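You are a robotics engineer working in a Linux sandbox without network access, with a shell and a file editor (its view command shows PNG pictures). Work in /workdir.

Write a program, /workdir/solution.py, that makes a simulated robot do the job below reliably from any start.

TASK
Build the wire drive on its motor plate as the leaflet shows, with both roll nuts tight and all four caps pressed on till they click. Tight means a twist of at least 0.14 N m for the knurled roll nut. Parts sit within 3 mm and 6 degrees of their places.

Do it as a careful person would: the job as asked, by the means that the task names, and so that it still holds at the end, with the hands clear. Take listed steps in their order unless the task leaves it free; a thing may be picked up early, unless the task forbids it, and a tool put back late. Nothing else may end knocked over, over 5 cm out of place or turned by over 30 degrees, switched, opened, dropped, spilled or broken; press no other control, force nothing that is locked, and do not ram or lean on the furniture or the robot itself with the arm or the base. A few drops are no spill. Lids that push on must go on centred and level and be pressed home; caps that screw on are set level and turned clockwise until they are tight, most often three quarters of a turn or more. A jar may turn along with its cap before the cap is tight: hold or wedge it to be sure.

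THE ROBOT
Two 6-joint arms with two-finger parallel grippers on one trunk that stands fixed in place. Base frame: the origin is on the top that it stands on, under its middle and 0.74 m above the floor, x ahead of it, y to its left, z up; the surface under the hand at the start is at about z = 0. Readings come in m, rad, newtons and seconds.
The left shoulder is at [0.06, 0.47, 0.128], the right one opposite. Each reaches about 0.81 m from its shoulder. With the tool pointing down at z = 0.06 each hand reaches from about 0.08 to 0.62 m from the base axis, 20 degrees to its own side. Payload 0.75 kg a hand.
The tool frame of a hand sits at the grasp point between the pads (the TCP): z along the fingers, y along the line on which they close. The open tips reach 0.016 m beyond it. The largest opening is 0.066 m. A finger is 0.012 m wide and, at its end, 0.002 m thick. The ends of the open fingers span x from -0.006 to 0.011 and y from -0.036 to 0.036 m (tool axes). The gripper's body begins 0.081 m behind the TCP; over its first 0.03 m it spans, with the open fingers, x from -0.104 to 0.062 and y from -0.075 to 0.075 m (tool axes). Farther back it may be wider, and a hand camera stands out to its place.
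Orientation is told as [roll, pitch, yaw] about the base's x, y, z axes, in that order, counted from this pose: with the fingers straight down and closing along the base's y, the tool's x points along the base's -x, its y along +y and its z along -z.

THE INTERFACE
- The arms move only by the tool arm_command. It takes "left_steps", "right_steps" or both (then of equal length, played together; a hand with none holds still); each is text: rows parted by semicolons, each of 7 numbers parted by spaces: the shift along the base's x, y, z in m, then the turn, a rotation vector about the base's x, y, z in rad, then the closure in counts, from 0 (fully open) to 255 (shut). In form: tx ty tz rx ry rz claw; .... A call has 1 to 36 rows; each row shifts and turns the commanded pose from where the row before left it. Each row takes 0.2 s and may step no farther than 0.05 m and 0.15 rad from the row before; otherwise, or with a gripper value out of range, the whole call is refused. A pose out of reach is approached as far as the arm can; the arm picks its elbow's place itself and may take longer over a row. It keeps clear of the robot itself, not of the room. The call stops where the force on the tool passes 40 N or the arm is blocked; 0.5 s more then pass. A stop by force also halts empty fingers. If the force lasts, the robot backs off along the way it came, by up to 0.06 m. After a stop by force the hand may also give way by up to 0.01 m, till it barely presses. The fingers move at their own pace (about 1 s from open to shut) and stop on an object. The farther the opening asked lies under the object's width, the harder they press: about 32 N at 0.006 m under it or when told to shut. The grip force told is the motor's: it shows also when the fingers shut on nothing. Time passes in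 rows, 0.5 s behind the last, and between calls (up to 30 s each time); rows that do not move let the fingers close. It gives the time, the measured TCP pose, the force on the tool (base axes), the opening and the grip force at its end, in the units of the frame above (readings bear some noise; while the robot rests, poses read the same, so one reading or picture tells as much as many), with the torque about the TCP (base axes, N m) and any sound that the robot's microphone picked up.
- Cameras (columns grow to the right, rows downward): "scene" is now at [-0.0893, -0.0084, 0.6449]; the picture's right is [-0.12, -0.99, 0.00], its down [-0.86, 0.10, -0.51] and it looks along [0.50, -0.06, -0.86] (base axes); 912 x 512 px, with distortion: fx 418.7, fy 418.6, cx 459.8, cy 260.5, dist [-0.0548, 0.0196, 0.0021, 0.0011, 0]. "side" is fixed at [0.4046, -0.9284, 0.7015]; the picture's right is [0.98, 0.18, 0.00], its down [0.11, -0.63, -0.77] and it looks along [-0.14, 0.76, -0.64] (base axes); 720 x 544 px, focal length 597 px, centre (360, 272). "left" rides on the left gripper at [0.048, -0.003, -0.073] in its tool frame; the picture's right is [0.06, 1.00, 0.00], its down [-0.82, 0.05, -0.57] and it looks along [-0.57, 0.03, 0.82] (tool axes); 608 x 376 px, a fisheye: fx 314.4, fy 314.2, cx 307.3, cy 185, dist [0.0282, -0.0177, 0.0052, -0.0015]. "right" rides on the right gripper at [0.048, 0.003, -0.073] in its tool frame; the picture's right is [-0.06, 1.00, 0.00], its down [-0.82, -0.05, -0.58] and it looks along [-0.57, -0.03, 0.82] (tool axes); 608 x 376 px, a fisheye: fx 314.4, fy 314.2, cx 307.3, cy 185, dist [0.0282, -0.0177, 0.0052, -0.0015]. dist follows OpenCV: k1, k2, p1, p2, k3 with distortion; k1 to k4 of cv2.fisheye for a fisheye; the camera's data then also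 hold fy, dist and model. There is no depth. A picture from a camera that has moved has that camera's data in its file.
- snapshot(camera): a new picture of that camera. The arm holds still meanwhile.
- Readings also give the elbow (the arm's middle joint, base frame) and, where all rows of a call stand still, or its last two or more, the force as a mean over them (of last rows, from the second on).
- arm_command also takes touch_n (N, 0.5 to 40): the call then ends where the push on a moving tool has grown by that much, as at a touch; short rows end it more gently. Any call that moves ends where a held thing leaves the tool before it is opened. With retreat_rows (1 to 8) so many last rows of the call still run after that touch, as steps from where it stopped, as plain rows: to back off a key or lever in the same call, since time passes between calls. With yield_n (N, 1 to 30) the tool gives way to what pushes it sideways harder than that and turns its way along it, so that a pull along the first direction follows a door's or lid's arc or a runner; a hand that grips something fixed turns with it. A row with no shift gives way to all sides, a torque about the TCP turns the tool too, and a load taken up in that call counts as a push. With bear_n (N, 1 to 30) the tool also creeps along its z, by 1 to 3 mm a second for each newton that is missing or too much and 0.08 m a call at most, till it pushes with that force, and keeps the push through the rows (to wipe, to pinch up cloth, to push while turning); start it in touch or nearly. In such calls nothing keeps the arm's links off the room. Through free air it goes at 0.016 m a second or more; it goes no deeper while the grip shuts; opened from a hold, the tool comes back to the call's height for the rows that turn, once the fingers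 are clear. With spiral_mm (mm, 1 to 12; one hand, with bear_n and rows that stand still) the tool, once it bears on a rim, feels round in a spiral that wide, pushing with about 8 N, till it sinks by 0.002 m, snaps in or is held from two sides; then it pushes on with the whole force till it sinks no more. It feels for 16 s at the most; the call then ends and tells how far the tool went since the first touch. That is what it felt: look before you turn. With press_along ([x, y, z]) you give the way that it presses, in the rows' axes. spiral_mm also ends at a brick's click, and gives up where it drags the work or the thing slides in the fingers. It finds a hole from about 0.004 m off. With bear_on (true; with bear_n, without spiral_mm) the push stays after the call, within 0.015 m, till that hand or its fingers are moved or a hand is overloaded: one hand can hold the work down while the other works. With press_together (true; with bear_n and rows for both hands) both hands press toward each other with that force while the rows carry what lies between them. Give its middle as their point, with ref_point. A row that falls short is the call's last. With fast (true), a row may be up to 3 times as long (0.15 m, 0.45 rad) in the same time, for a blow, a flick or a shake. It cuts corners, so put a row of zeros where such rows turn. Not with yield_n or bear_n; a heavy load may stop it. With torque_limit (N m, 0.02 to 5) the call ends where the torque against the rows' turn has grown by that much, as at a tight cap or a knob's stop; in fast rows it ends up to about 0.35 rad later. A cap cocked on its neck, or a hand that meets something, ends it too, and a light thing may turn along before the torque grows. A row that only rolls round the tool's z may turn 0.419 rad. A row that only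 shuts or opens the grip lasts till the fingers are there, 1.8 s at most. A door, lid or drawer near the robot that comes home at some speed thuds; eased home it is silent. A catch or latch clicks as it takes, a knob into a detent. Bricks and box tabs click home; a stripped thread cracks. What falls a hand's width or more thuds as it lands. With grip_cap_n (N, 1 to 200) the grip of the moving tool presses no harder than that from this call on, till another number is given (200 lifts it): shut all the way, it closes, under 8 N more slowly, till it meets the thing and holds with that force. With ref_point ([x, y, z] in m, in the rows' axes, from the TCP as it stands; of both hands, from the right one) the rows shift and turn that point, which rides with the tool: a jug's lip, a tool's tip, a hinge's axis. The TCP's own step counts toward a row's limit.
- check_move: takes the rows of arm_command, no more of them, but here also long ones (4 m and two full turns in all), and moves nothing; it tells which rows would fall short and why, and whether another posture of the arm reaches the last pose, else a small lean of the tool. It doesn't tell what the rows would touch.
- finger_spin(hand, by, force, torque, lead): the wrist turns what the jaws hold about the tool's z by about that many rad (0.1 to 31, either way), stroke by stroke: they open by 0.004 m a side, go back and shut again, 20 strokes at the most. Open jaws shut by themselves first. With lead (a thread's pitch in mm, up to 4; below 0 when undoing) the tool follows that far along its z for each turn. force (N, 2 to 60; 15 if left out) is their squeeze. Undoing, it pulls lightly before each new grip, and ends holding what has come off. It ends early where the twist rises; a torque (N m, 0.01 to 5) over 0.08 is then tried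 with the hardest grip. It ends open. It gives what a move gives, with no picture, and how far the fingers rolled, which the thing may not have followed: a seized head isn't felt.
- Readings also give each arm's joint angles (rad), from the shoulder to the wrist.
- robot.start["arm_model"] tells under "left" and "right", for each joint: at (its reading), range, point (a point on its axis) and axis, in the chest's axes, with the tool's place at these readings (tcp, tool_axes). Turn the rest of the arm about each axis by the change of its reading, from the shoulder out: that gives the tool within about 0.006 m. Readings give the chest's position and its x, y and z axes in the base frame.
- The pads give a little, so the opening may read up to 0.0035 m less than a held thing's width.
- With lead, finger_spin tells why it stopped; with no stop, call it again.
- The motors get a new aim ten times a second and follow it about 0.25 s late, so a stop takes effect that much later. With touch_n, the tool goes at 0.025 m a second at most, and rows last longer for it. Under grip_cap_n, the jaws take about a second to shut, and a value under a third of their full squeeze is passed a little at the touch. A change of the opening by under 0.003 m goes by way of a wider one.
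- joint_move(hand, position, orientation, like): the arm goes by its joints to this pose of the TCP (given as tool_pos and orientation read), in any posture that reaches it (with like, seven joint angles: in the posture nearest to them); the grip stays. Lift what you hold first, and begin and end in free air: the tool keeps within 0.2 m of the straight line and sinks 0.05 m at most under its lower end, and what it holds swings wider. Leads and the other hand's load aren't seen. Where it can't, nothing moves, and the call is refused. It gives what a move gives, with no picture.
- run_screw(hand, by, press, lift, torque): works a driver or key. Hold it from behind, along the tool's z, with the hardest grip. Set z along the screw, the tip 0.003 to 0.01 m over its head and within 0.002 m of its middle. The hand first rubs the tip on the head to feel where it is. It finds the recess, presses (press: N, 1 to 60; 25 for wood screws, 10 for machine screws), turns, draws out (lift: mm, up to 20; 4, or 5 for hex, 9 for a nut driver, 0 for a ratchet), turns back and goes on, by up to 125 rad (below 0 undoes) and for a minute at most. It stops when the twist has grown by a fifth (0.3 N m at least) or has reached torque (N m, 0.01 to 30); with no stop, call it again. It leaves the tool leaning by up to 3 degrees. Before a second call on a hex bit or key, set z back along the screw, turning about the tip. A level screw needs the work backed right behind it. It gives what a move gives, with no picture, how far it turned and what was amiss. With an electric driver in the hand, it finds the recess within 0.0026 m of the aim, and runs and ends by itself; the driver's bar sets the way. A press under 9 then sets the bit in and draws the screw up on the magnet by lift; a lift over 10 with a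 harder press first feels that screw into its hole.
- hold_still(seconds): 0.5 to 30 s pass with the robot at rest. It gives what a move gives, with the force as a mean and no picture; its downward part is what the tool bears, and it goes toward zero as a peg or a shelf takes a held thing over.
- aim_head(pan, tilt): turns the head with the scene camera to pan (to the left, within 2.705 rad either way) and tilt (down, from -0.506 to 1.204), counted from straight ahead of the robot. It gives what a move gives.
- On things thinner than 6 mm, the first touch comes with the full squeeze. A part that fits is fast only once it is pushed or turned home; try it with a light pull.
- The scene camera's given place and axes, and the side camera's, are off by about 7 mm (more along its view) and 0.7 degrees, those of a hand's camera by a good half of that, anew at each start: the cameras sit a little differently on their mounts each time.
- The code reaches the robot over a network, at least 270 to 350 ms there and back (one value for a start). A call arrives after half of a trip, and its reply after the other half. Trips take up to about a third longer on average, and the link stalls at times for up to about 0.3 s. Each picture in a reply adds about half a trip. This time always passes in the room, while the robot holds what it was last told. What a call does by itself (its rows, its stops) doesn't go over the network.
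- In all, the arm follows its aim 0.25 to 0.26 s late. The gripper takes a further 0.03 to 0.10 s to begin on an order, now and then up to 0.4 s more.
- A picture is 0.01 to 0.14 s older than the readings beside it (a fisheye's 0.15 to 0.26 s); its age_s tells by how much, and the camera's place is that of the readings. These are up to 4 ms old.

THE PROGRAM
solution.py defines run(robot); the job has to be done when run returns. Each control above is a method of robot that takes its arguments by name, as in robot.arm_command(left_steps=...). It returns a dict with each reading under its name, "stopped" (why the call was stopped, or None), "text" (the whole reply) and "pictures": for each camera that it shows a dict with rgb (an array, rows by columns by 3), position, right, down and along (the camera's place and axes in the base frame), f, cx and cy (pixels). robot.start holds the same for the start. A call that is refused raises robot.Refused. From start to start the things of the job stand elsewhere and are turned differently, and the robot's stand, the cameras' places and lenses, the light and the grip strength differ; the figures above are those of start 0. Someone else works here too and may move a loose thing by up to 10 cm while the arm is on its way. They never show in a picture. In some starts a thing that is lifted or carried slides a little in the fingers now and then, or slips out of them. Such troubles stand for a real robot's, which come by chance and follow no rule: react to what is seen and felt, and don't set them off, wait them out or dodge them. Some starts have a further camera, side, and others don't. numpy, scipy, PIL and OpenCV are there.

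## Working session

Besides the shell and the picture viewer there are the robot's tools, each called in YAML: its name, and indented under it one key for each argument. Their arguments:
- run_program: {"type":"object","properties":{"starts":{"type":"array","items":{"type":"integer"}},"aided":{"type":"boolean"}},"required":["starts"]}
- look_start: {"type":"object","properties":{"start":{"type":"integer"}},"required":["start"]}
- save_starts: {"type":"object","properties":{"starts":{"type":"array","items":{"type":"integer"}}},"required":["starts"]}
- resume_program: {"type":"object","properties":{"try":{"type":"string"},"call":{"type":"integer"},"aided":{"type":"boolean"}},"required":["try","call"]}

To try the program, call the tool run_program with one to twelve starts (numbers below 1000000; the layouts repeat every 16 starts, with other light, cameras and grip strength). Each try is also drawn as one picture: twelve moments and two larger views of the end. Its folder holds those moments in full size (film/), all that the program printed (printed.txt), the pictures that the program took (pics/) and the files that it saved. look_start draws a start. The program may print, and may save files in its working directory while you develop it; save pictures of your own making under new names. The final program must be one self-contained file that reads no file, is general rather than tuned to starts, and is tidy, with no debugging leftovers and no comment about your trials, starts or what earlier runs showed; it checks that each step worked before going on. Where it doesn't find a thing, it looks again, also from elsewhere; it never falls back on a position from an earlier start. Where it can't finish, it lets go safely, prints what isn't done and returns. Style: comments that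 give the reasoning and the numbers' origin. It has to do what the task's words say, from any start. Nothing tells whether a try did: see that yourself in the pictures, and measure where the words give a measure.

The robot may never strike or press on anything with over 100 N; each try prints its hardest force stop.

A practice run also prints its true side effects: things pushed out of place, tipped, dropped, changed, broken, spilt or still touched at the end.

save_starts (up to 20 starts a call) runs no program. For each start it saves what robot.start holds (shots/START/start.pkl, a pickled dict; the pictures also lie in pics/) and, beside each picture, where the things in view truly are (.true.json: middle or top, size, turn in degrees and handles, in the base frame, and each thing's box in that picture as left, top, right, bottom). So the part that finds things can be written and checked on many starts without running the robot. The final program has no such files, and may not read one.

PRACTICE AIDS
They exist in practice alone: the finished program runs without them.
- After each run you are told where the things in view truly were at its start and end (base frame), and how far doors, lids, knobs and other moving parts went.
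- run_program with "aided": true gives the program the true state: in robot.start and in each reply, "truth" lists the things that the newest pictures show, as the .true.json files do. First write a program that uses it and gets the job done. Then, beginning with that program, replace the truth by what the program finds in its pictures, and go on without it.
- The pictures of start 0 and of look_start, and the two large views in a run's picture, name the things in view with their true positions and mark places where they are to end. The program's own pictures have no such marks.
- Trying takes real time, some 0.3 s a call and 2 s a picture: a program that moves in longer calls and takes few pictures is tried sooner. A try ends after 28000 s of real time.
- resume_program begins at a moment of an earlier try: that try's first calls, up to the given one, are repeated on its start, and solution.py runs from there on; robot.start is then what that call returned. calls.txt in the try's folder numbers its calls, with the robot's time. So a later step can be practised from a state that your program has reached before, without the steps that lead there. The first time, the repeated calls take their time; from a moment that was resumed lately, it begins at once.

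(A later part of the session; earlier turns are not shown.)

```bash
cd /workdir
cat src/f_arm.py | sed -n 1,240p
```

```text
from e_calibration import *


# ----------------------------------------------------------------------------------------------
# One arm
# ----------------------------------------------------------------------------------------------

class Setback(Exception):
    """A step went wrong in a way that another attempt may mend."""


class Failure(Exception):
    """The job can't go on."""


def persevere(attempts, action, *arguments):
    """Tries an action till it ends without a setback."""
    for _ in range(attempts):
        try:
            return action(*arguments)
        except Setback as setback:
            print("Setback:", setback)
    raise Failure("%d attempts in a row went wrong" % attempts)


class Arm:
    """Moves an arm by true poses, making up for the errors of its readings and for its soft, sticky joints."""

    OPEN = 66 * MM
    STIFFNESS = np.array([43, 265, 227, 78, 37, 10.4])     # N m / rad of the servos

    def __init__(self, robot, side):
        self.robot, self.side = robot, side
        self.kinematics = Kinematics(robot.start, side)
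        self.errors, self.doubt = 0 * Calibration.PRIOR, np.diag(Calibration.PRIOR ** 2)
        self.clicks = 0                        # caps heard to snap on, less those heard to pop off
        self.take(robot.start)
        self.lens = Picture(robot.start["pictures"][side])
        self.told_mount = inverse(self.tool) @ self.lens.told
        self.opening = self.OPEN               # as commanded; `width` is what is read
        self.aim = None                        # the joint angles that the servos are told, where known
        self.shunned = []                      # poses at which something has gone wrong

    def take(self, reply):
        self.readings = reply[self.side + "_joint angles"]
        self.angles = self.kinematics.from_readings(self.readings)
        self.width = reply[self.side + "_gripper_width"]
        self.force = np.array(reply[self.side + "_wrist_force"], float)  # dev
        self.moment = np.array(reply[self.side + "_moment"], float)
        heard = " ".join(re.findall(r"heard: (.*)", reply.get("text", "")))
        self.clicks += heard.count("snap") - heard.count("pop")
        return reply

    def accept(self, reply):
        """Takes a move's readings. A stop is a setback, and leaves the aim unknown."""
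        self.take(reply)
        if reply["stopped"] or "out of reach" in reply["text"]:
            self.aim = None
            raise Setback("the %s arm stopped: %s" % (self.side, reply["stopped"] or "out of reach"))

    @property
    def mount(self):
        return nudged(self.told_mount, self.errors[6:12])

    @property
    def base(self):
        shoulder = self.kinematics.shoulder
        return pose(shoulder + self.errors[12:15], rot([*self.errors[15:], 0])) @ pose(-shoulder)

    @property
    def tool(self):
        return self.tool_at(self.angles)

    @property
    def twist(self):
        """The wrist's clockwise torque: the mean of what its servo's lag and its motor's reading tell."""
        return (self.STIFFNESS[5] * (self.aim - self.angles)[5] + self.moment[2]) / 2

    def tool_at(self, angles):
        return self.base @ self.kinematics.tool(angles + self.errors[:6])

    def angles_for(self, tool, margin=0.03):
        """What the joints read at a true pose; None where the arm can't get there."""
        angles = self.kinematics.solve(inverse(self.base) @ tool)
        if angles is None:
            return None
        angles = wrap(angles - self.errors[:6])
        # The robot won't straighten the elbow to under 0.15 rad, and a straight wrist would spin the forearm.
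        bent = min(angles[2], angles[4]) > 0.2 + margin
        return angles if bent and self.kinematics.within_limits(angles, margin) else None

    def reach(self, tool):
        angles = self.angles_for(tool, 0.0)
        if angles is None:
            raise Setback("out of the %s arm's reach" % self.side)
        return angles

    def too_close(self, angles):
        """How far the TCP is inside the margin that the robot keeps from the arm's turret (check_move's, and 6 mm)."""
        x, y, z = self.kinematics.tool(angles)[:3, 3] - self.kinematics.shoulder * (1, 1, 0)
        return max(0.0, np.interp(z, [0.01, 0.035], [0.11, 0.142]) - math.hypot(x, y))

    def above(self, tool, rise):
        """A pose so much higher, and further out if the turret is in the way."""
        tool = shifted(tool, rise * UP)
        angles, outward = self.angles_for(tool), unit((tool[:3, 3] - self.kinematics.shoulder) * (1, 1, 0))
        return tool if angles is None else shifted(tool, self.too_close(angles) * outward)

    def lag(self, angles, sense):
        """Reading minus aim at rest: the sag under the arm's weight, less the friction's play (both measured)."""
        links = self.kinematics.links(angles)
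        outward = np.array([math.cos(angles[0]), math.sin(angles[0]), 0])
        elbow, wrist, tip = ((links[i][:3, 3] - links[0][:3, 3]) @ outward for i in (2, 4, 6))
        sag = np.array([0, 37 * wrist, 28 * (wrist - elbow), 0, 150 * (tip - wrist), 0])
        play = np.array([3.5, 1.5 + 25 * wrist, 7.5, 4, 5, 2.7])
        return (sag - sense * play) * 1e-3

    def aims_along(self, path, pushes=0.0):
        """The aims that take the joints through `path`, while the tool pushes down by so many newtons."""
        aims, settled, sense = [], self.angles.copy(), np.zeros(6)
        for angles, push in zip(path, np.broadcast_to(pushes, len(path))):
            turning = np.abs(angles - settled) > 0.0007        # half a step of the encoders
            sense[turning] = np.sign(angles - settled)[turning]
            settled[turning] = angles[turning]
            strain = -push * self.kinematics.jacobian(angles + self.errors[:6])[2] / self.STIFFNESS
            if push:
                sense[1:3] = np.sign(strain[1:3])
            aims.append(settled - self.lag(settled, sense) + strain)
        return aims

    def rows(self, aims):
        """A row for each aim, and more where a step is too long."""
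        rows, last = [], self.kinematics.tool(self.aim)
        claw = 255 * (1 - min(self.opening / self.OPEN, 1.0))
        for aim in aims:
            tool = self.kinematics.tool(aim)
            step = np.r_[tool[:3, 3] - last[:3, 3], rotvec(tool[:3, :3] @ last[:3, :3].T)]
            count = 1 + int(max(np.linalg.norm(step[:3]) / 0.049, np.linalg.norm(step[3:]) / 0.149))
            rows += [" ".join("%.6f" % value for value in step / count) + " %.0f" % claw] * count
            last = tool
        return [{self.side + "_steps": "; ".join(rows[first:first + 36])} for first in range(0, len(rows), 36)]

    def send(self, aims):
        if self.aim is None:
            self.relax()
        calls, self.aim = self.rows(aims), aims[-1]
        for steps in calls:
            try:
                self.accept(self.robot.arm_command(**steps))
            except self.robot.Refused as refusal:
                self.aim = None
                raise Setback("the %s arm refused a move: %s" % (self.side, refusal)) from refusal

    def check(self, *way):
        """Asks the robot about the way through some poses: it keeps margins of its own from its body."""
        reply = self.robot.check_move(**self.rows(self.aims_along([self.reach(tool) for tool in way]))[0])
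        if "short by" in reply["text"]:
            self.shunned += [way[-1]] * 3
            raise Setback("the %s arm would come too near the robot's body" % self.side)

    def put(self, aim):
        """Sets an aim close by. Rows come to rest with a scatter of 1 mm, joint_move with a third of that."""
        tool = self.kinematics.tool(aim)
        turn = tool[:3, :3] @ FINGERS_DOWN
        orientation = [math.atan2(turn[2, 1], turn[2, 2]), -math.asin(turn[2, 0]), yaw_of(turn)]
        try:
            reply = self.robot.joint_move(hand=self.side, position=tool[:3, 3].tolist(), orientation=orientation,
                                          like=self.readings)
        except self.robot.Refused:
            log("joint_move refused", traceback.format_exc()[-200:])  # dev
            if self.aim is None:
                self.aim = self.angles
            self.send([aim])
        else:
            self.aim = aim
            self.accept(reply)

    def relax(self):
        """Aims at where the arm is, so that it neither moves nor presses."""
        self.put(self.aims_along([self.angles])[0])

    def follow(self, path):
        """Goes through joint angles in free air."""
        aims = self.aims_along(path)
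        if len(aims) > 1:
            self.send(aims[:-1])
        self.put(aims[-1])
        if np.abs(self.angles - path[-1]).max() > 0.04:
            raise Setback("the %s arm fell short" % self.side)

    def go(self, goal, pace=12 * MM):
        """Goes along the straight line to a pose."""
        start = self.tool
        step = step_between(start, goal)
        count = max(2, math.ceil(np.linalg.norm(step[:3]) / pace), math.ceil(np.linalg.norm(step[3:]) / 0.12))
        self.follow([self.reach(nudged(start, step * (i + 1) / count)) for i in range(count)])

    def come_down_to(self, goal):
        """Arrives from 5 mm above and a little aside, so that every joint has just turned the same way as ever.

        A joint at rest breaks loose with a jump of about 1 mm at the tool, so no finer trim is had without that.
        """
        run_up = self.reach(self.above(goal, 5 * MM)) + (0.007, 0, 0, -0.014, 0, 0.014)
        run_up[1] = min(run_up[1], self.reach(goal)[1] - 0.006)        # far out, rising alone leaves the shoulder still
        for aim in self.aims_along([run_up, self.reach(goal)]):
            self.put(aim - (0, 0.0015, 0, 0, -0.0025, 0))      # so far the shoulder and wrist coast after a short step
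        DBG['servo'].append(dict(side=self.side, n=DBG['n'], want=self.reach(goal), run_up=run_up, q=self.angles))  # dev

    def lower(self, goal, overtravel):
        """Goes on down after `come_down_to` till the tool trails its aim by `overtravel`, which presses 0.85 N a mm.

        Each joint's lag is left as it is. Gives the height over the pose `goal` at which the tool has stopped.
        """
        meant = height = (self.tool - goal)[2, 3]
        trace = [meant]  # dev
        while height - meant < overtravel and meant > -overtravel - 3 * MM:
            depth = min(4 * MM, overtravel + 1.5 * MM - (height - meant))
            clicks = self.clicks
            self.put(self.aim + self.reach(shifted(self.tool, -depth * UP)) - self.angles)
            meant, height = meant - depth, (self.tool - goal)[2, 3]
            trace.append(height)  # dev
            if self.clicks > clicks:
                break
        log("  lower", np.round(np.array(trace) * 1000, 1), self.force)  # dev
        return height

    def wriggle(self):
        """Turns the tool to and fro about the upright through its fingertips, while it goes on pressing."""
        aim, step = self.aim, self.reach(spun(self.tool, apply(self.tool, FINGERTIP), 0.1)) - self.angles
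        for share in (1, -1, 0):
            self.put(aim + share * step)

    def set_opening(self, opening):
        if self.aim is None:
            self.relax()
        self.opening = opening
        self.send([self.aim])
```

run_program:
  starts: [87,88,91,95,103,104,107,111,80,82,85,93]

```text
start 87: the program ran to its end; ended at 2011 s after 1279 calls; force stops 0; side effects: none; picture: runs/023_start87/film.png
truly, at the start (base frame, m): motor pinion middle [0.424, 0.003, 0.012], turned -142.0 degrees; inlet guide middle [0.077, 0.227, 0.015], turned -156.0 degrees; middle guide middle [0.31, -0.481, 0.015], turned -132.0 degrees; outlet guide middle [0.52, -0.488, 0.015], turned -43.0 degrees; drive gear middle [0.242, 0.105, 0.011], turned 60.0 degrees; grooved feed roll middle [0.233, 0.324, 0.006], turned -163.0 degrees; pressure arm middle [0.433, 0.162, 0.015], turned -146.0 degrees; smooth pressure roll middle [0.358, 0.27, 0.006], turned 108.0 degrees; spring tensioner middle [0.402, 0.407, 0.011], turned 29.0 degrees; drive gear middle [0.143, -0.171, 0.011], turned -169.0 degrees; grooved feed roll middle [0.416, -0.096, 0.006], turned 130.0 degrees; pressure arm middle [0.221, -0.526, 0.015], turned 53.0 degrees; smooth pressure roll middle [0.257, -0.369, 0.006], turned -169.0 degrees; spring tensioner middle [0.344, -0.375, 0.011], turned 77.0 degrees; knurled roll nut middle [0.466, 0.275, 0.008], turned -143.0 degrees; pivot cap middle [0.2, 0.224, 0.007], turned 85.0 degrees
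truly, at the end (base frame, m): motor pinion middle [0.241, -0.1, 0.084], turned 0.0 degrees; inlet guide middle [0.275, -0.018, 0.085], turned -90.0 degrees; middle guide middle [0.275, -0.1, 0.085], turned -90.0 degrees; outlet guide middle [0.275, -0.182, 0.085], turned 90.0 degrees; drive gear middle [0.255, -0.06, 0.083], turned 66.0 degrees; grooved feed roll middle [0.255, -0.061, 0.088], turned -176.0 degrees; pressure arm middle [0.314, -0.05, 0.087], turned -90.0 degrees; smooth pressure roll middle [0.294, -0.06, 0.088], turned -58.0 degrees; spring tensioner middle [0.341, -0.016, 0.087], turned -90.0 degrees; drive gear middle [0.255, -0.14, 0.083], turned 169.0 degrees; grooved feed roll middle [0.255, -0.14, 0.088], turned -172.0 degrees; pressure arm middle [0.315, -0.151, 0.087], turned -90.0 degrees; smooth pressure roll middle [0.295, -0.14, 0.088], turned 146.0 degrees; spring tensioner middle [0.341, -0.184, 0.087], turned -90.0 degrees; knurled roll nut middle [0.255, -0.06, 0.102], turned -126.0 degrees; pivot cap middle [0.335, -0.08, 0.101], turned 98.0 degrees
The roll nut has borne a twist of 0.44 N m.
The roll nut has borne a twist of 0.37 N m.
The wire drive is built, and 4 caps were heard to click home.

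start 88: the program ran to its end; ended at 1903 s after 1203 calls; force stops 0; side effects: none; picture: runs/023_start88/film.png
truly, at the start (base frame, m): motor pinion middle [0.54, 0.227, 0.012], turned 83.0 degrees; inlet guide middle [0.303, 0.369, 0.015], turned -116.0 degrees; middle guide middle [0.469, -0.338, 0.015], turned -8.0 degrees; outlet guide middle [0.123, -0.312, 0.015], turned 70.0 degrees; drive gear middle [0.231, 0.129, 0.011], turned -89.0 degrees; grooved feed roll middle [0.305, 0.127, 0.006], turned 65.0 degrees; pressure arm middle [0.457, 0.127, 0.015], turned -84.0 degrees; smooth pressure roll middle [0.478, 0.362, 0.006], turned 138.0 degrees; spring tensioner middle [0.356, 0.235, 0.011], turned 103.0 degrees; drive gear middle [0.205, -0.32, 0.011], turned -144.0 degrees; grooved feed roll middle [0.287, -0.222, 0.006], turned 14.0 degrees; pressure arm middle [0.557, -0.389, 0.015], turned -122.0 degrees; smooth pressure roll middle [0.473, -0.421, 0.006], turned -7.0 degrees; spring tensioner middle [0.436, -0.564, 0.011], turned -10.0 degrees; knurled roll nut middle [0.28, 0.281, 0.008], turned 6.0 degrees; pivot cap middle [0.477, 0.199, 0.007], turned -30.0 degrees
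truly, at the end (base frame, m): motor pinion middle [0.291, -0.05, 0.084], turned 90.0 degrees; inlet guide middle [0.325, 0.031, 0.085], turned -90.0 degrees; middle guide middle [0.325, -0.05, 0.085], turned 90.0 degrees; outlet guide middle [0.325, -0.132, 0.085], turned 90.0 degrees; drive gear middle [0.305, -0.01, 0.083], turned -87.0 degrees; grooved feed roll middle [0.305, -0.011, 0.088], turned 98.0 degrees; pressure arm middle [0.364, 0.0, 0.087], turned -90.0 degrees; smooth pressure roll middle [0.344, -0.011, 0.088], turned -57.0 degrees; spring tensioner middle [0.39, 0.034, 0.087], turned -90.0 degrees; drive gear middle [0.305, -0.09, 0.083], turned -121.0 degrees; grooved feed roll middle [0.306, -0.09, 0.088], turned 0.0 degrees; pressure arm middle [0.365, -0.101, 0.087], turned -90.0 degrees; smooth pressure roll middle [0.344, -0.09, 0.088], turned -22.0 degrees; spring tensioner middle [0.39, -0.135, 0.087], turned -90.0 degrees; knurled roll nut middle [0.305, -0.01, 0.102], turned 92.0 degrees; pivot cap middle [0.385, -0.03, 0.101], turned -33.0 degrees
The roll nut has borne a twist of 0.38 N m.
The roll nut has borne a twist of 0.40 N m.
Setback: the right arm stopped: stopped (right hand): the held thing left the tool; the commanded pose is now the measured one
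The wire drive is built, and 4 caps were heard to click home.

start 91: the program ran to its end; ended at 1963 s after 1243 calls; force stops 0; side effects: none; picture: runs/023_start91/film.png
truly, at the start (base frame, m): motor pinion middle [0.52, 0.223, 0.012], turned 132.0 degrees; inlet guide middle [0.325, 0.345, 0.015], turned -20.0 degrees; middle guide middle [0.412, -0.299, 0.015], turned -10.0 degrees; outlet guide middle [0.23, -0.414, 0.015], turned 147.0 degrees; drive gear middle [0.177, 0.305, 0.011], turned -4.0 degrees; grooved feed roll middle [0.404, 0.33, 0.006], turned 107.0 degrees; pressure arm middle [0.416, 0.246, 0.015], turned -94.0 degrees; smooth pressure roll middle [0.481, -0.187, 0.006], turned -68.0 degrees; spring tensioner middle [0.457, 0.13, 0.011], turned -166.0 degrees; drive gear middle [0.448, -0.375, 0.011], turned 86.0 degrees; grooved feed roll middle [0.097, -0.29, 0.006], turned 23.0 degrees; pressure arm middle [0.19, -0.038, 0.015], turned 101.0 degrees; smooth pressure roll middle [0.279, -0.284, 0.006], turned -114.0 degrees; spring tensioner middle [0.571, -0.521, 0.011], turned 12.0 degrees; knurled roll nut middle [0.291, 0.258, 0.008], turned 72.0 degrees; pivot cap middle [0.355, 0.143, 0.007], turned -13.0 degrees
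truly, at the end (base frame, m): motor pinion middle [0.291, -0.05, 0.084], turned 180.0 degrees; inlet guide middle [0.325, 0.032, 0.085], turned -90.0 degrees; middle guide middle [0.325, -0.05, 0.085], turned 90.0 degrees; outlet guide middle [0.325, -0.132, 0.085], turned 90.0 degrees; drive gear middle [0.305, -0.01, 0.083], turned -18.0 degrees; grooved feed roll middle [0.305, -0.011, 0.088], turned 111.0 degrees; pressure arm middle [0.364, 0.0, 0.087], turned -89.0 degrees; smooth pressure roll middle [0.345, -0.011, 0.088], turned 125.0 degrees; spring tensioner middle [0.39, 0.034, 0.087], turned -90.0 degrees; drive gear middle [0.305, -0.09, 0.083], turned 128.0 degrees; grooved feed roll middle [0.305, -0.09, 0.088], turned 3.0 degrees; pressure arm middle [0.364, -0.101, 0.087], turned -90.0 degrees; smooth pressure roll middle [0.344, -0.09, 0.088], turned -173.0 degrees; spring tensioner middle [0.389, -0.135, 0.087], turned -90.0 degrees; knurled roll nut middle [0.305, -0.01, 0.102], turned 170.0 degrees; pivot cap middle [0.385, -0.03, 0.101], turned -28.0 degrees
The roll nut has borne a twist of 0.37 N m.
The roll nut has borne a twist of 0.42 N m.
The wire drive is built, and 4 caps were heard to click home.

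start 95: the program ran to its end; ended at 1755 s after 1143 calls; force stops 0; side effects: wd keep r is still touched; picture: runs/023_start95/film.png
truly, at the start (base frame, m): motor pinion middle [0.413, 0.401, 0.012], turned 167.0 degrees; inlet guide middle [0.562, 0.317, 0.015], turned -31.0 degrees; middle guide middle [0.497, -0.25, 0.015], turned -2.0 degrees; outlet guide middle [0.517, -0.334, 0.015], turned -15.0 degrees; drive gear middle [0.279, 0.445, 0.011], turned 119.0 degrees; grooved feed roll middle [0.553, 0.473, 0.006], turned 158.0 degrees; pressure arm middle [0.314, 0.236, 0.015], turned -37.0 degrees; smooth pressure roll middle [0.311, 0.322, 0.006], turned -94.0 degrees; spring tensioner middle [0.448, 0.503, 0.011], turned 129.0 degrees; drive gear middle [0.23, -0.242, 0.011], turned -16.0 degrees; grooved feed roll middle [0.111, -0.068, 0.006], turned -122.0 degrees; pressure arm middle [0.399, -0.388, 0.015], turned 157.0 degrees; smooth pressure roll middle [0.108, -0.3, 0.006], turned -177.0 degrees; spring tensioner middle [0.323, -0.168, 0.011], turned 133.0 degrees; knurled roll nut middle [0.431, 0.234, 0.008], turned -151.0 degrees; pivot cap middle [0.225, 0.343, 0.007], turned 154.0 degrees
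truly, at the end (base frame, m): motor pinion middle [0.291, 0.05, 0.084], turned 90.0 degrees; inlet guide middle [0.325, 0.132, 0.085], turned -90.0 degrees; middle guide middle [0.325, 0.05, 0.085], turned 88.0 degrees; outlet guide middle [0.325, -0.032, 0.085], turned 90.0 degrees; drive gear middle [0.305, 0.09, 0.083], turned 52.0 degrees; grooved feed roll middle [0.306, 0.09, 0.088], turned 157.0 degrees; pressure arm middle [0.365, 0.101, 0.087], turned -91.0 degrees; smooth pressure roll middle [0.345, 0.09, 0.088], turned -50.0 degrees; spring tensioner middle [0.448, 0.503, 0.011], turned 129.0 degrees; drive gear middle [0.305, 0.01, 0.083], turned 3.0 degrees; grooved feed roll middle [0.305, 0.009, 0.088], turned -107.0 degrees; pressure arm middle [0.364, 0.0, 0.087], turned -90.0 degrees; smooth pressure roll middle [0.344, 0.011, 0.088], turned -88.0 degrees; spring tensioner middle [0.323, -0.168, 0.011], turned 133.0 degrees; knurled roll nut middle [0.305, 0.09, 0.102], turned -35.0 degrees; pivot cap middle [0.385, 0.07, 0.101], turned 168.0 degrees
Setback: the drive gear lies otherwise than it seemed
Setback: the drive gear lies otherwise than it seemed
Setback: the feed roll has tipped in the fingers
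Setback: the roll nut has tipped in the fingers
Setback: the left arm stopped: stopped (left hand): the held thing left the tool; the commanded pose is now the measured one
The roll nut has borne a twist of 0.33 N m.
The roll nut has borne a twist of 0.42 N m.
Setback: the roll cap has tipped in the fingers
Setback: out of the right arm's reach
Setback: out of the right arm's reach
Setback: out of the right arm's reach
Setback: out of the right arm's reach
Setback: out of the right arm's reach
Setback: out of the right arm's reach
Setback: out of the right arm's reach
Setback: out of the right arm's reach
Setback: out of the right arm's reach
Setback: out of the right arm's reach
Setback: out of the right arm's reach
Setback: out of the right arm's reach
Setback: out of the right arm's reach
Setback: out of the right arm's reach
Setback: out of the right arm's reach
Can't finish: 16 attempts in a row went wrong
Not fitted: roll cap, roll cap, spring tensioner, spring tensioner
Setback: out of the right arm's reach
Setback: out of the right arm's reach
Setback: out of the right arm's reach
Setback: out of the right arm's reach
The hands are not clear: 4 attempts in a row went wrong

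start 103: the program ran to its end; ended at 1881 s after 1252 calls; force stops 0; side effects: none; picture: runs/023_start103/film.png
truly, at the start (base frame, m): motor pinion middle [0.424, 0.003, 0.012], turned -142.0 degrees; inlet guide middle [0.077, 0.227, 0.015], turned -156.0 degrees; middle guide middle [0.31, -0.481, 0.015], turned -132.0 degrees; outlet guide middle [0.52, -0.488, 0.015], turned -43.0 degrees; drive gear middle [0.242, 0.105, 0.011], turned 60.0 degrees; grooved feed roll middle [0.233, 0.324, 0.006], turned -163.0 degrees; pressure arm middle [0.433, 0.162, 0.015], turned -146.0 degrees; smooth pressure roll middle [0.358, 0.27, 0.006], turned 108.0 degrees; spring tensioner middle [0.402, 0.407, 0.011], turned 29.0 degrees; drive gear middle [0.143, -0.171, 0.011], turned -169.0 degrees; grooved feed roll middle [0.416, -0.096, 0.006], turned 130.0 degrees; pressure arm middle [0.221, -0.526, 0.015], turned 53.0 degrees; smooth pressure roll middle [0.257, -0.369, 0.006], turned -169.0 degrees; spring tensioner middle [0.344, -0.375, 0.011], turned 77.0 degrees; knurled roll nut middle [0.466, 0.275, 0.008], turned -143.0 degrees; pivot cap middle [0.2, 0.224, 0.007], turned 85.0 degrees
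truly, at the end (base frame, m): motor pinion middle [0.241, -0.1, 0.084], turned 0.0 degrees; inlet guide middle [0.275, -0.018, 0.085], turned -91.0 degrees; middle guide middle [0.275, -0.1, 0.085], turned 90.0 degrees; outlet guide middle [0.275, -0.182, 0.085], turned 90.0 degrees; drive gear middle [0.255, -0.06, 0.083], turned 67.0 degrees; grooved feed roll middle [0.255, -0.061, 0.088], turned -178.0 degrees; pressure arm middle [0.314, -0.05, 0.087], turned -89.0 degrees; smooth pressure roll middle [0.294, -0.061, 0.088], turned -57.0 degrees; spring tensioner middle [0.34, -0.016, 0.087], turned -90.0 degrees; drive gear middle [0.255, -0.14, 0.083], turned 169.0 degrees; grooved feed roll middle [0.255, -0.14, 0.088], turned 113.0 degrees; pressure arm middle [0.315, -0.151, 0.087], turned -90.0 degrees; smooth pressure roll middle [0.294, -0.141, 0.088], turned 146.0 degrees; spring tensioner middle [0.341, -0.185, 0.087], turned -90.0 degrees; knurled roll nut middle [0.255, -0.06, 0.102], turned -115.0 degrees; pivot cap middle [0.335, -0.08, 0.101], turned 101.0 degrees
Setback: the feed roll has tipped in the fingers
The roll nut has borne a twist of 0.39 N m.
The roll nut has borne a twist of 0.40 N m.
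The wire drive is built, and 4 caps were heard to click home.

start 104: the program ran to its end; ended at 1823 s after 1193 calls; force stops 0; side effects: none; picture: runs/023_start104/film.png
truly, at the start (base frame, m): motor pinion middle [0.54, 0.227, 0.012], turned 83.0 degrees; inlet guide middle [0.302, 0.369, 0.015], turned -116.0 degrees; middle guide middle [0.469, -0.337, 0.015], turned -8.0 degrees; outlet guide middle [0.123, -0.312, 0.015], turned 70.0 degrees; drive gear middle [0.231, 0.129, 0.011], turned -89.0 degrees; grooved feed roll middle [0.305, 0.128, 0.006], turned 65.0 degrees; pressure arm middle [0.457, 0.127, 0.015], turned -84.0 degrees; smooth pressure roll middle [0.478, 0.363, 0.006], turned 138.0 degrees; spring tensioner middle [0.356, 0.236, 0.011], turned 103.0 degrees; drive gear middle [0.205, -0.32, 0.011], turned -144.0 degrees; grooved feed roll middle [0.287, -0.222, 0.006], turned 14.0 degrees; pressure arm middle [0.557, -0.389, 0.015], turned -122.0 degrees; smooth pressure roll middle [0.473, -0.421, 0.006], turned -7.0 degrees; spring tensioner middle [0.436, -0.564, 0.011], turned -10.0 degrees; knurled roll nut middle [0.28, 0.281, 0.008], turned 6.0 degrees; pivot cap middle [0.476, 0.199, 0.007], turned -30.0 degrees
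truly, at the end (base frame, m): motor pinion middle [0.291, -0.05, 0.084], turned 90.0 degrees; inlet guide middle [0.325, 0.032, 0.085], turned -89.0 degrees; middle guide middle [0.325, -0.05, 0.085], turned 90.0 degrees; outlet guide middle [0.325, -0.132, 0.085], turned 90.0 degrees; drive gear middle [0.305, -0.01, 0.083], turned -87.0 degrees; grooved feed roll middle [0.305, -0.011, 0.088], turned 94.0 degrees; pressure arm middle [0.364, 0.0, 0.087], turned -90.0 degrees; smooth pressure roll middle [0.344, -0.01, 0.088], turned -56.0 degrees; spring tensioner middle [0.389, 0.034, 0.087], turned -90.0 degrees; drive gear middle [0.305, -0.09, 0.083], turned -120.0 degrees; grooved feed roll middle [0.306, -0.09, 0.088], turned 0.0 degrees; pressure arm middle [0.365, -0.1, 0.087], turned -90.0 degrees; smooth pressure roll middle [0.344, -0.09, 0.088], turned -23.0 degrees; spring tensioner middle [0.389, -0.134, 0.087], turned -90.0 degrees; knurled roll nut middle [0.305, -0.01, 0.102], turned 101.0 degrees; pivot cap middle [0.385, -0.03, 0.101], turned -48.0 degrees
The roll nut has borne a twist of 0.39 N m.
The roll nut has borne a twist of 0.32 N m.
The wire drive is built, and 4 caps were heard to click home.

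start 107: the program ran to its end; ended at 1842 s after 1181 calls; force stops 0; side effects: none; picture: runs/023_start107/film.png
truly, at the start (base frame, m): motor pinion middle [0.52, 0.223, 0.012], turned 132.0 degrees; inlet guide middle [0.325, 0.345, 0.015], turned -20.0 degrees; middle guide middle [0.412, -0.299, 0.015], turned -10.0 degrees; outlet guide middle [0.23, -0.414, 0.015], turned 147.0 degrees; drive gear middle [0.177, 0.305, 0.011], turned -4.0 degrees; grooved feed roll middle [0.404, 0.33, 0.006], turned 107.0 degrees; pressure arm middle [0.416, 0.246, 0.015], turned -94.0 degrees; smooth pressure roll middle [0.481, -0.187, 0.006], turned -68.0 degrees; spring tensioner middle [0.457, 0.13, 0.011], turned -166.0 degrees; drive gear middle [0.448, -0.375, 0.011], turned 86.0 degrees; grooved feed roll middle [0.097, -0.29, 0.006], turned 23.0 degrees; pressure arm middle [0.19, -0.038, 0.015], turned 101.0 degrees; smooth pressure roll middle [0.279, -0.284, 0.006], turned -114.0 degrees; spring tensioner middle [0.571, -0.521, 0.011], turned 12.0 degrees; knurled roll nut middle [0.291, 0.258, 0.008], turned 72.0 degrees; pivot cap middle [0.355, 0.143, 0.007], turned -13.0 degrees
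truly, at the end (base frame, m): motor pinion middle [0.291, -0.05, 0.084], turned 180.0 degrees; inlet guide middle [0.325, 0.032, 0.085], turned -90.0 degrees; middle guide middle [0.325, -0.05, 0.085], turned 90.0 degrees; outlet guide middle [0.325, -0.133, 0.085], turned 90.0 degrees; drive gear middle [0.305, -0.01, 0.083], turned -17.0 degrees; grooved feed roll middle [0.305, -0.011, 0.088], turned 107.0 degrees; pressure arm middle [0.364, 0.0, 0.087], turned -90.0 degrees; smooth pressure roll middle [0.344, -0.01, 0.088], turned 129.0 degrees; spring tensioner middle [0.39, 0.033, 0.087], turned -90.0 degrees; drive gear middle [0.305, -0.09, 0.083], turned 129.0 degrees; grooved feed roll middle [0.305, -0.09, 0.088], turned 8.0 degrees; pressure arm middle [0.364, -0.101, 0.087], turned -90.0 degrees; smooth pressure roll middle [0.344, -0.09, 0.088], turned -172.0 degrees; spring tensioner middle [0.39, -0.135, 0.087], turned -90.0 degrees; knurled roll nut middle [0.305, -0.01, 0.102], turned 165.0 degrees; pivot cap middle [0.385, -0.03, 0.101], turned -15.0 degrees
The roll nut has borne a twist of 0.37 N m.
The roll nut has borne a twist of 0.30 N m.
The wire drive is built, and 4 caps were heard to click home.

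start 111: the program ran to its end; ended at 1750 s after 1126 calls; force stops 0; side effects: none; picture: runs/023_start111/film.png
truly, at the start (base frame, m): motor pinion middle [0.413, 0.401, 0.012], turned 167.0 degrees; inlet guide middle [0.562, 0.317, 0.015], turned -31.0 degrees; middle guide middle [0.497, -0.25, 0.015], turned -2.0 degrees; outlet guide middle [0.517, -0.334, 0.015], turned -15.0 degrees; drive gear middle [0.279, 0.445, 0.011], turned 119.0 degrees; grooved feed roll middle [0.553, 0.473, 0.006], turned 158.0 degrees; pressure arm middle [0.314, 0.236, 0.015], turned -37.0 degrees; smooth pressure roll middle [0.311, 0.322, 0.006], turned -94.0 degrees; spring tensioner middle [0.448, 0.503, 0.011], turned 129.0 degrees; drive gear middle [0.23, -0.242, 0.011], turned -16.0 degrees; grooved feed roll middle [0.111, -0.068, 0.006], turned -122.0 degrees; pressure arm middle [0.399, -0.388, 0.015], turned 157.0 degrees; smooth pressure roll middle [0.108, -0.3, 0.006], turned -177.0 degrees; spring tensioner middle [0.323, -0.168, 0.011], turned 133.0 degrees; knurled roll nut middle [0.431, 0.234, 0.008], turned -151.0 degrees; pivot cap middle [0.225, 0.343, 0.007], turned 154.0 degrees
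truly, at the end (base frame, m): motor pinion middle [0.291, 0.05, 0.084], turned 90.0 degrees; inlet guide middle [0.325, 0.132, 0.085], turned -90.0 degrees; middle guide middle [0.325, 0.05, 0.085], turned 90.0 degrees; outlet guide middle [0.325, -0.032, 0.085], turned 90.0 degrees; drive gear middle [0.305, 0.09, 0.083], turned 66.0 degrees; grooved feed roll middle [0.305, 0.09, 0.088], turned 98.0 degrees; pressure arm middle [0.364, 0.1, 0.087], turned -90.0 degrees; smooth pressure roll middle [0.344, 0.09, 0.088], turned -50.0 degrees; spring tensioner middle [0.391, 0.134, 0.087], turned -90.0 degrees; drive gear middle [0.305, 0.01, 0.083], turned 4.0 degrees; grooved feed roll middle [0.305, 0.01, 0.088], turned -107.0 degrees; pressure arm middle [0.365, 0.0, 0.087], turned -90.0 degrees; smooth pressure roll middle [0.344, 0.01, 0.088], turned -87.0 degrees; spring tensioner middle [0.391, -0.034, 0.087], turned -90.0 degrees; knurled roll nut middle [0.305, 0.09, 0.102], turned -37.0 degrees; pivot cap middle [0.385, 0.07, 0.101], turned 154.0 degrees
The roll nut has borne a twist of 0.41 N m.
The roll nut has borne a twist of 0.34 N m.
The wire drive is built, and 4 caps were heard to click home.

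start 80: the program ran to its end; ended at 2252 s after 1394 calls; force stops 0; side effects: none; picture: runs/023_start80/film.png
truly, at the start (base frame, m): motor pinion middle [0.103, 0.097, 0.012], turned -104.0 degrees; inlet guide middle [0.116, 0.222, 0.015], turned -121.0 degrees; middle guide middle [0.196, -0.221, 0.015], turned -36.0 degrees; outlet guide middle [0.118, -0.34, 0.015], turned 168.0 degrees; drive gear middle [0.555, 0.208, 0.011], turned 159.0 degrees; grooved feed roll middle [0.474, 0.191, 0.006], turned 82.0 degrees; pressure arm middle [0.413, -0.024, 0.015], turned 78.0 degrees; smooth pressure roll middle [0.422, 0.395, 0.006], turned -24.0 degrees; spring tensioner middle [0.365, 0.125, 0.011], turned -171.0 degrees; drive gear middle [0.327, -0.486, 0.011], turned 146.0 degrees; grooved feed roll middle [0.229, -0.53, 0.006], turned 15.0 degrees; pressure arm middle [0.387, -0.286, 0.015], turned 37.0 degrees; smooth pressure roll middle [0.427, -0.104, 0.006], turned -177.0 degrees; spring tensioner middle [0.238, -0.334, 0.011], turned -103.0 degrees; knurled roll nut middle [0.404, 0.313, 0.008], turned 161.0 degrees; pivot cap middle [0.274, 0.233, 0.007], turned 142.0 degrees
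truly, at the end (base frame, m): motor pinion middle [0.241, -0.1, 0.084], turned -86.0 degrees; inlet guide middle [0.275, -0.018, 0.085], turned -90.0 degrees; middle guide middle [0.275, -0.1, 0.085], turned 90.0 degrees; outlet guide middle [0.275, -0.182, 0.085], turned 90.0 degrees; drive gear middle [0.255, -0.06, 0.083], turned -145.0 degrees; grooved feed roll middle [0.255, -0.06, 0.088], turned 20.0 degrees; pressure arm middle [0.314, -0.05, 0.087], turned -89.0 degrees; smooth pressure roll middle [0.294, -0.061, 0.088], turned 158.0 degrees; spring tensioner middle [0.34, -0.016, 0.087], turned -90.0 degrees; drive gear middle [0.255, -0.14, 0.083], turned -136.0 degrees; grooved feed roll middle [0.256, -0.14, 0.088], turned 85.0 degrees; pressure arm middle [0.314, -0.151, 0.087], turned -90.0 degrees; smooth pressure roll middle [0.294, -0.14, 0.088], turned 78.0 degrees; spring tensioner middle [0.34, -0.185, 0.087], turned -90.0 degrees; knurled roll nut middle [0.255, -0.06, 0.102], turned -175.0 degrees; pivot cap middle [0.335, -0.08, 0.101], turned 130.0 degrees
The roll nut has borne a twist of 0.46 N m.
The roll nut has borne a twist of 0.43 N m.
Setback: the left arm stopped: stopped in row 8 (left hand): the held thing left the tool; the commanded pose is now the measured one
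The wire drive is built, and 4 caps were heard to click home.

start 82: the program ran to its end; ended at 1941 s after 1227 calls; force stops 0; side effects: none; picture: runs/023_start82/film.png
truly, at the start (base frame, m): motor pinion middle [0.246, 0.396, 0.012], turned -132.0 degrees; inlet guide middle [0.339, 0.257, 0.015], turned -153.0 degrees; middle guide middle [0.375, -0.113, 0.015], turned 90.0 degrees; outlet guide middle [0.2, -0.16, 0.015], turned -125.0 degrees; drive gear middle [0.15, 0.366, 0.011], turned 83.0 degrees; grooved feed roll middle [0.446, 0.137, 0.006], turned -14.0 degrees; pressure arm middle [0.444, 0.28, 0.015], turned 30.0 degrees; smooth pressure roll middle [0.133, 0.26, 0.006], turned -177.0 degrees; spring tensioner middle [0.522, 0.395, 0.011], turned 32.0 degrees; drive gear middle [0.18, 0.091, 0.011], turned -57.0 degrees; grooved feed roll middle [0.335, -0.29, 0.006], turned -150.0 degrees; pressure arm middle [0.342, -0.2, 0.015], turned 92.0 degrees; smooth pressure roll middle [0.25, -0.379, 0.006], turned -6.0 degrees; spring tensioner middle [0.435, -0.489, 0.011], turned -127.0 degrees; knurled roll nut middle [0.314, 0.572, 0.008], turned -101.0 degrees; pivot cap middle [0.471, 0.46, 0.007], turned 74.0 degrees
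truly, at the end (base frame, m): motor pinion middle [0.291, 0.05, 0.084], turned -179.0 degrees; inlet guide middle [0.325, 0.132, 0.085], turned -90.0 degrees; middle guide middle [0.325, 0.05, 0.085], turned 92.0 degrees; outlet guide middle [0.325, -0.032, 0.085], turned 90.0 degrees; drive gear middle [0.305, 0.09, 0.083], turned -73.0 degrees; grooved feed roll middle [0.305, 0.089, 0.088], turned 107.0 degrees; pressure arm middle [0.365, 0.101, 0.087], turned -90.0 degrees; smooth pressure roll middle [0.345, 0.09, 0.088], turned -87.0 degrees; spring tensioner middle [0.39, 0.134, 0.087], turned -90.0 degrees; drive gear middle [0.305, 0.01, 0.083], turned -39.0 degrees; grooved feed roll middle [0.305, 0.011, 0.088], turned -152.0 degrees; pressure arm middle [0.364, 0.0, 0.087], turned -91.0 degrees; smooth pressure roll middle [0.344, 0.011, 0.088], turned 127.0 degrees; spring tensioner middle [0.39, -0.034, 0.087], turned -90.0 degrees; knurled roll nut middle [0.305, 0.09, 0.102], turned -55.0 degrees; pivot cap middle [0.385, 0.07, 0.101], turned 63.0 degrees
Setback: the drive gear has tipped in the fingers
The roll nut has borne a twist of 0.39 N m.
The roll nut has borne a twist of 0.38 N m.
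The wire drive is built, and 4 caps were heard to click home.

start 85: the program ran to its end; ended at 1964 s after 1289 calls; force stops 0; side effects: none; picture: runs/023_start85/film.png
truly, at the start (base frame, m): motor pinion middle [0.364, 0.237, 0.012], turned 153.0 degrees; inlet guide middle [0.142, 0.192, 0.015], turned 76.0 degrees; middle guide middle [0.283, -0.455, 0.015], turned 89.0 degrees; outlet guide middle [-0.021, -0.306, 0.015], turned -48.0 degrees; drive gear middle [0.076, 0.118, 0.011], turned 173.0 degrees; grooved feed roll middle [0.215, 0.099, 0.006], turned 131.0 degrees; pressure arm middle [0.32, -0.105, 0.015], turned -93.0 degrees; smooth pressure roll middle [0.392, 0.164, 0.006], turned 137.0 degrees; spring tensioner middle [0.291, 0.327, 0.011], turned 152.0 degrees; drive gear middle [0.208, -0.392, 0.011], turned -157.0 degrees; grooved feed roll middle [-0.05, -0.202, 0.006], turned -40.0 degrees; pressure arm middle [0.319, -0.25, 0.015], turned 86.0 degrees; smooth pressure roll middle [0.435, -0.423, 0.006], turned -157.0 degrees; spring tensioner middle [0.181, -0.632, 0.011], turned -13.0 degrees; knurled roll nut middle [0.33, 0.08, 0.008], turned -11.0 degrees; pivot cap middle [0.189, 0.231, 0.007], turned -39.0 degrees
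truly, at the end (base frame, m): motor pinion middle [0.141, -0.15, 0.084], turned 0.0 degrees; inlet guide middle [0.175, -0.068, 0.085], turned -91.0 degrees; middle guide middle [0.175, -0.15, 0.085], turned 90.0 degrees; outlet guide middle [0.175, -0.232, 0.085], turned 90.0 degrees; drive gear middle [0.155, -0.11, 0.083], turned 148.0 degrees; grooved feed roll middle [0.155, -0.11, 0.088], turned 129.0 degrees; pressure arm middle [0.214, -0.1, 0.087], turned -89.0 degrees; smooth pressure roll middle [0.193, -0.111, 0.088], turned 92.0 degrees; spring tensioner middle [0.239, -0.066, 0.087], turned -90.0 degrees; drive gear middle [0.155, -0.19, 0.083], turned -107.0 degrees; grooved feed roll middle [0.155, -0.189, 0.088], turned -82.0 degrees; pressure arm middle [0.215, -0.201, 0.087], turned -90.0 degrees; smooth pressure roll middle [0.195, -0.19, 0.088], turned -172.0 degrees; spring tensioner middle [0.241, -0.235, 0.087], turned -90.0 degrees; knurled roll nut middle [0.155, -0.11, 0.102], turned 142.0 degrees; pivot cap middle [0.235, -0.13, 0.101], turned -57.0 degrees
Setback: the motor pinion lies otherwise than it seemed
Setback: the motor pinion lies otherwise than it seemed
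Setback: the feed roll has tipped in the fingers
The roll nut has borne a twist of 0.38 N m.
The roll nut has borne a twist of 0.44 N m.
Setback: the spring tensioner has tipped in the fingers
The wire drive is built, and 4 caps were heard to click home.

start 93: the program ran to its end; ended at 2530 s after 1441 calls; force stops 0; side effects: none; picture: runs/023_start93/film.png
truly, at the start (base frame, m): motor pinion middle [0.294, 0.311, 0.012], turned 102.0 degrees; inlet guide middle [0.291, 0.355, 0.015], turned -176.0 degrees; middle guide middle [0.374, -0.134, 0.015], turned 118.0 degrees; outlet guide middle [0.587, -0.394, 0.015], turned 29.0 degrees; drive gear middle [0.189, 0.195, 0.011], turned 38.0 degrees; grooved feed roll middle [0.416, 0.297, 0.006], turned 19.0 degrees; pressure arm middle [0.578, 0.32, 0.015], turned -175.0 degrees; smooth pressure roll middle [0.418, 0.214, 0.006], turned -77.0 degrees; spring tensioner middle [0.329, 0.417, 0.011], turned -4.0 degrees; drive gear middle [0.111, -0.202, 0.011], turned 7.0 degrees; grooved feed roll middle [0.201, -0.187, 0.006], turned 154.0 degrees; pressure arm middle [0.409, -0.311, 0.015], turned -77.0 degrees; smooth pressure roll middle [0.219, -0.414, 0.006], turned -89.0 degrees; spring tensioner middle [0.355, -0.481, 0.011], turned -111.0 degrees; knurled roll nut middle [0.17, 0.352, 0.008], turned 36.0 degrees; pivot cap middle [0.386, 0.372, 0.007], turned -54.0 degrees
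truly, at the end (base frame, m): motor pinion middle [0.241, 0.0, 0.084], turned 87.0 degrees; inlet guide middle [0.275, 0.082, 0.085], turned -91.0 degrees; middle guide middle [0.275, 0.0, 0.085], turned 90.0 degrees; outlet guide middle [0.275, -0.082, 0.085], turned 90.0 degrees; drive gear middle [0.255, 0.04, 0.083], turned 39.0 degrees; grooved feed roll middle [0.255, 0.039, 0.088], turned -26.0 degrees; pressure arm middle [0.314, 0.05, 0.087], turned -90.0 degrees; smooth pressure roll middle [0.294, 0.039, 0.088], turned 14.0 degrees; spring tensioner middle [0.34, 0.084, 0.087], turned -90.0 degrees; drive gear middle [0.255, -0.04, 0.083], turned -7.0 degrees; grooved feed roll middle [0.256, -0.04, 0.088], turned -112.0 degrees; pressure arm middle [0.315, -0.05, 0.087], turned -90.0 degrees; smooth pressure roll middle [0.294, -0.04, 0.088], turned -121.0 degrees; spring tensioner middle [0.34, -0.084, 0.087], turned -90.0 degrees; knurled roll nut middle [0.255, 0.04, 0.102], turned 128.0 degrees; pivot cap middle [0.335, 0.02, 0.101], turned -90.0 degrees
Setback: the feed roll is not between the fingers
Setback: the feed roll has tipped in the fingers
Setback: the roll nut is not where it seemed to be
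Setback: the roll nut is not where it seemed to be
Setback: the right arm stopped: out of reach
Setback: the right arm stopped: out of reach
Setback: the right arm stopped: out of reach
The roll nut has borne a twist of 0.38 N m.
The roll nut has borne a twist of 0.32 N m.
The wire drive is built, and 4 caps were heard to click home.
```

```bash
cd /workdir
ls runs/023_start95 | head; tail -25 runs/023_start95/calls.txt | cut -c1-260; cat dev/seq.py dev/mon.py
```

```text
calls.txt
film
film.png
pics
printed.txt
solution.py
1119 1724.2 s snapshot
1120 1725.7 s arm_command
1121 1726.8 s joint_move
1122 1732.2 s arm_command
1123 1733.3 s joint_move
1124 1733.7 s snapshot
1125 1735.5 s arm_command
1126 1736.6 s arm_command
1127 1737.6 s arm_command
1128 1738.7 s arm_command
1129 1739.7 s arm_command
1130 1740.8 s arm_command
1131 1741.8 s arm_command
1132 1742.9 s arm_command
1133 1743.9 s arm_command
1134 1745.0 s arm_command
1135 1746.0 s arm_command
1136 1747.1 s arm_command
1137 1748.1 s arm_command
1138 1749.2 s arm_command
1139 1750.2 s arm_command
1140 1751.3 s arm_command
1141 1752.3 s arm_command
1142 1753.4 s arm_command
1143 1754.5 s arm_command
"seq.py RUN from to : list pictures with TCP place estimated from the camera"
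import sys,glob,json,numpy as np
d='/workdir/runs/'+sys.argv[1]; a,b=int(sys.argv[2]),int(sys.argv[3])
calls=[l.split() for l in open(d+'/calls.txt')]
out=[];last=a
for p in sorted(glob.glob(d+'/pics/*.json'),key=lambda s:int(s.split('/')[-1].split('_')[0])):
    n,side=p.split('/')[-1][:-5].split('_'); n=int(n)
    if not a<=n<=b or side not in('left','right'): continue
    j=json.load(open(p)); R=np.array([j['right'],j['down'],j['along']]).T
    s=1 if side=='left' else -1
    M=np.array([[.06*s,1,0],[-.82,.05*s,-.57],[-.57,.03*s,.82]]).T
    T=R@M.T; t=np.array(j['position'])-T@[.048,-.003*s,-.073]
    out.append('%s%d%s(%d,%d,%d)'%(''.join(c[3][0] for c in calls[last:n-1])+' ',n,side[0].upper(),*(t*1000))); last=n
print(' '.join(out))
"mon.py RUN n... [crop=x0,y0,x1,y1] [z=2] [w=3]: montage of program pictures"
import sys,glob,cv2,numpy as np
o=dict(a.split('=') for a in sys.argv[2:] if '=' in a); x0,y0,x1,y1=map(int,o.get('crop','0,0,608,376').split(',')); z=float(o.get('z',1)); w=int(o.get('w',3))
t=[]
for n in [a for a in sys.argv[2:] if '=' not in a]:
    run=sys.argv[1]
    if ':' in n: s,n=n.split(':'); run=run+'_start'+s
    im=cv2.imread(glob.glob('/workdir/runs/%s/pics/%03d_*.png'%(run,int(n)))[0])[y0:y1,x0:x1]; im=cv2.resize(im,None,fx=z,fy=z,interpolation=cv2.INTER_CUBIC if z>1 else cv2.INTER_AREA)
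    cv2.putText(im,run.split('start')[1]+':'+n,(4,16),0,0.5,(0,255,255),1); t.append(im)
while len(t)%w: t.append(0*t[0])
cv2.imwrite('/workdir/tmp/mon.png',np.vstack([np.hstack(t[i:i+w]) for i in range(0,len(t),w)]))
```

```bash
cd /workdir && python3 dev/seq.py 023_start95 1095 1143; python3 dev/mon.py 023_start95 1119 1124 w=2; python3 dev/seq.py 023_start93 300 720
```

```text
 1096R(103,-299,30) jjj 1100R(103,-299,21) ajas 1105R(341,5,147) jaj 1109R(341,5,127) ca 1112R(340,5,129) aj 1115R(341,7,133) jj 1118R(340,7,129) sajajsaaaaaa 1131R(341,7,133) aaaa 1136L(311,315,86) aaaaa 1142L(312,318,30)
jjjaajasaja 312R(253,-40,132) scaj 317L(188,184,93) jsajsa 324L(187,184,38) sca 328L(187,185,28) ajsj 333L(253,28,146) asa 337L(252,29,129) ajscjjsjjsjjsjj 353L(253,28,128) jjjj 358R(197,-184,86) sjjsj 364R(199,-185,31) sj 367R(244,-192,156) saa 371R(271,-216,85) sajsc 377R(270,-216,30) jjj 381R(272,-217,19) aaja 386R(254,-40,135) sca 390R(253,-41,117) aj 393R(254,-40,118) jj 396R(254,-39,120) sa 399R(254,-39,120) ajscjj 406R(252,-40,120) jj 409R(253,-40,118) jj 412R(253,-40,119) jj 415R(253,-41,120) jjj 419R(253,-41,147) jj 422R(95,-134,45) jjjjaajasaja 435R(93,-132,87) scaja 441R(94,-131,31) sjj 445R(95,-131,22) saja 450R(251,-39,136) scj 454R(250,-40,117) sj 457R(250,-38,122) sj 460R(251,-39,120) jj 463R(250,-39,120) jaajasajajsajsaj 480R(251,-39,132) ajsa 485L(419,291,84) sajsa 491L(418,291,29) saj 495L(417,291,19) aaja 500L(249,27,132) ajaa 505L(252,29,115) aj 508L(252,29,116) cajajsjjjj 519L(252,29,128) saja 524R(204,-465,89) sc 527R(244,-425,150) jjj 531R(216,-454,100) aa 534R(259,-561,141) aj 537R(200,-462,87) ca 540R(244,-428,150) ajs 544R(238,-442,90) ja 547R(237,-340,142) ajaajscjjsjjsjjj 564R(201,-465,88) aaaaa 570R(202,-466,33) aaaaa 576R(202,-467,22) aaaa 581R(321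,-356,47) jaajasajsjj 593R(320,-358,87) ajaaja 600R(320,-358,32) sjj 604R(318,-358,21) ajaaj 610R(252,-41,146) jsj 614R(252,-43,128) aa 617R(251,-42,127) aajajsjjaaaaaaaaaaaaaajaaja 645R(253,-42,153) sj 648R(250,-43,143) aaaaaaaaaa 659R(250,-42,142) aaaaaaajaaj 671R(251,-42,146) jsjjaaaaaa 682R(250,-42,147) aaaaajaajajsjjajjjjjja 705R(250,-43,147)Traceback (most recent call last):
  File "/workdir/dev/mon.py", line 8, in <module>
    im=cv2.imread(glob.glob('/workdir/runs/%s/pics/%03d_*.png'%(run,int(n)))[0])[y0:y1,x0:x1]; im=cv2.resize(im,None,fx=z,fy=z,interpolation=cv2.INTER_CUBIC if z>1 else cv2.INTER_AREA)
                  ~~~~~~~~~~~~~~~~~~~~~~~~~~~~~~~~~~~~~~~~~~~~~~~~~~~~~~~~~~^^^
IndexError: list index out of range
```

```bash
cd /workdir && ls runs/023_start95/pics/*.png | sed 's/.*\///' | sort -n | tail -8; grep -c snapshot runs/023_start95/calls.txt; ls runs/023_start95/pics/*.png | wc -l; python3 dev/seq.py 023_start95 1290 1500 | sed 's/ [ajsc]* / /g'
```

```text
1146_left.png
1152_left.png
1156_left.png
1169_left.png
1174_right.png
1180_right.png
1184_right.png
1189_right.png
188
192
```

```bash
cd /workdir && python3 dev/seq.py 023_start95 1160 1200 | sed 's/ [ajsc]* / /g'; python3 dev/mon.py 023_start95 1174 1180 1184 1189 w=2; grep -c check_move runs/023_start95/calls.txt
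```

```text
 1169L(342,89,129) 1174R(439,-175,88) 1180R(441,-175,33) 1184R(441,-178,22) 1189R(342,4,146)
36
```

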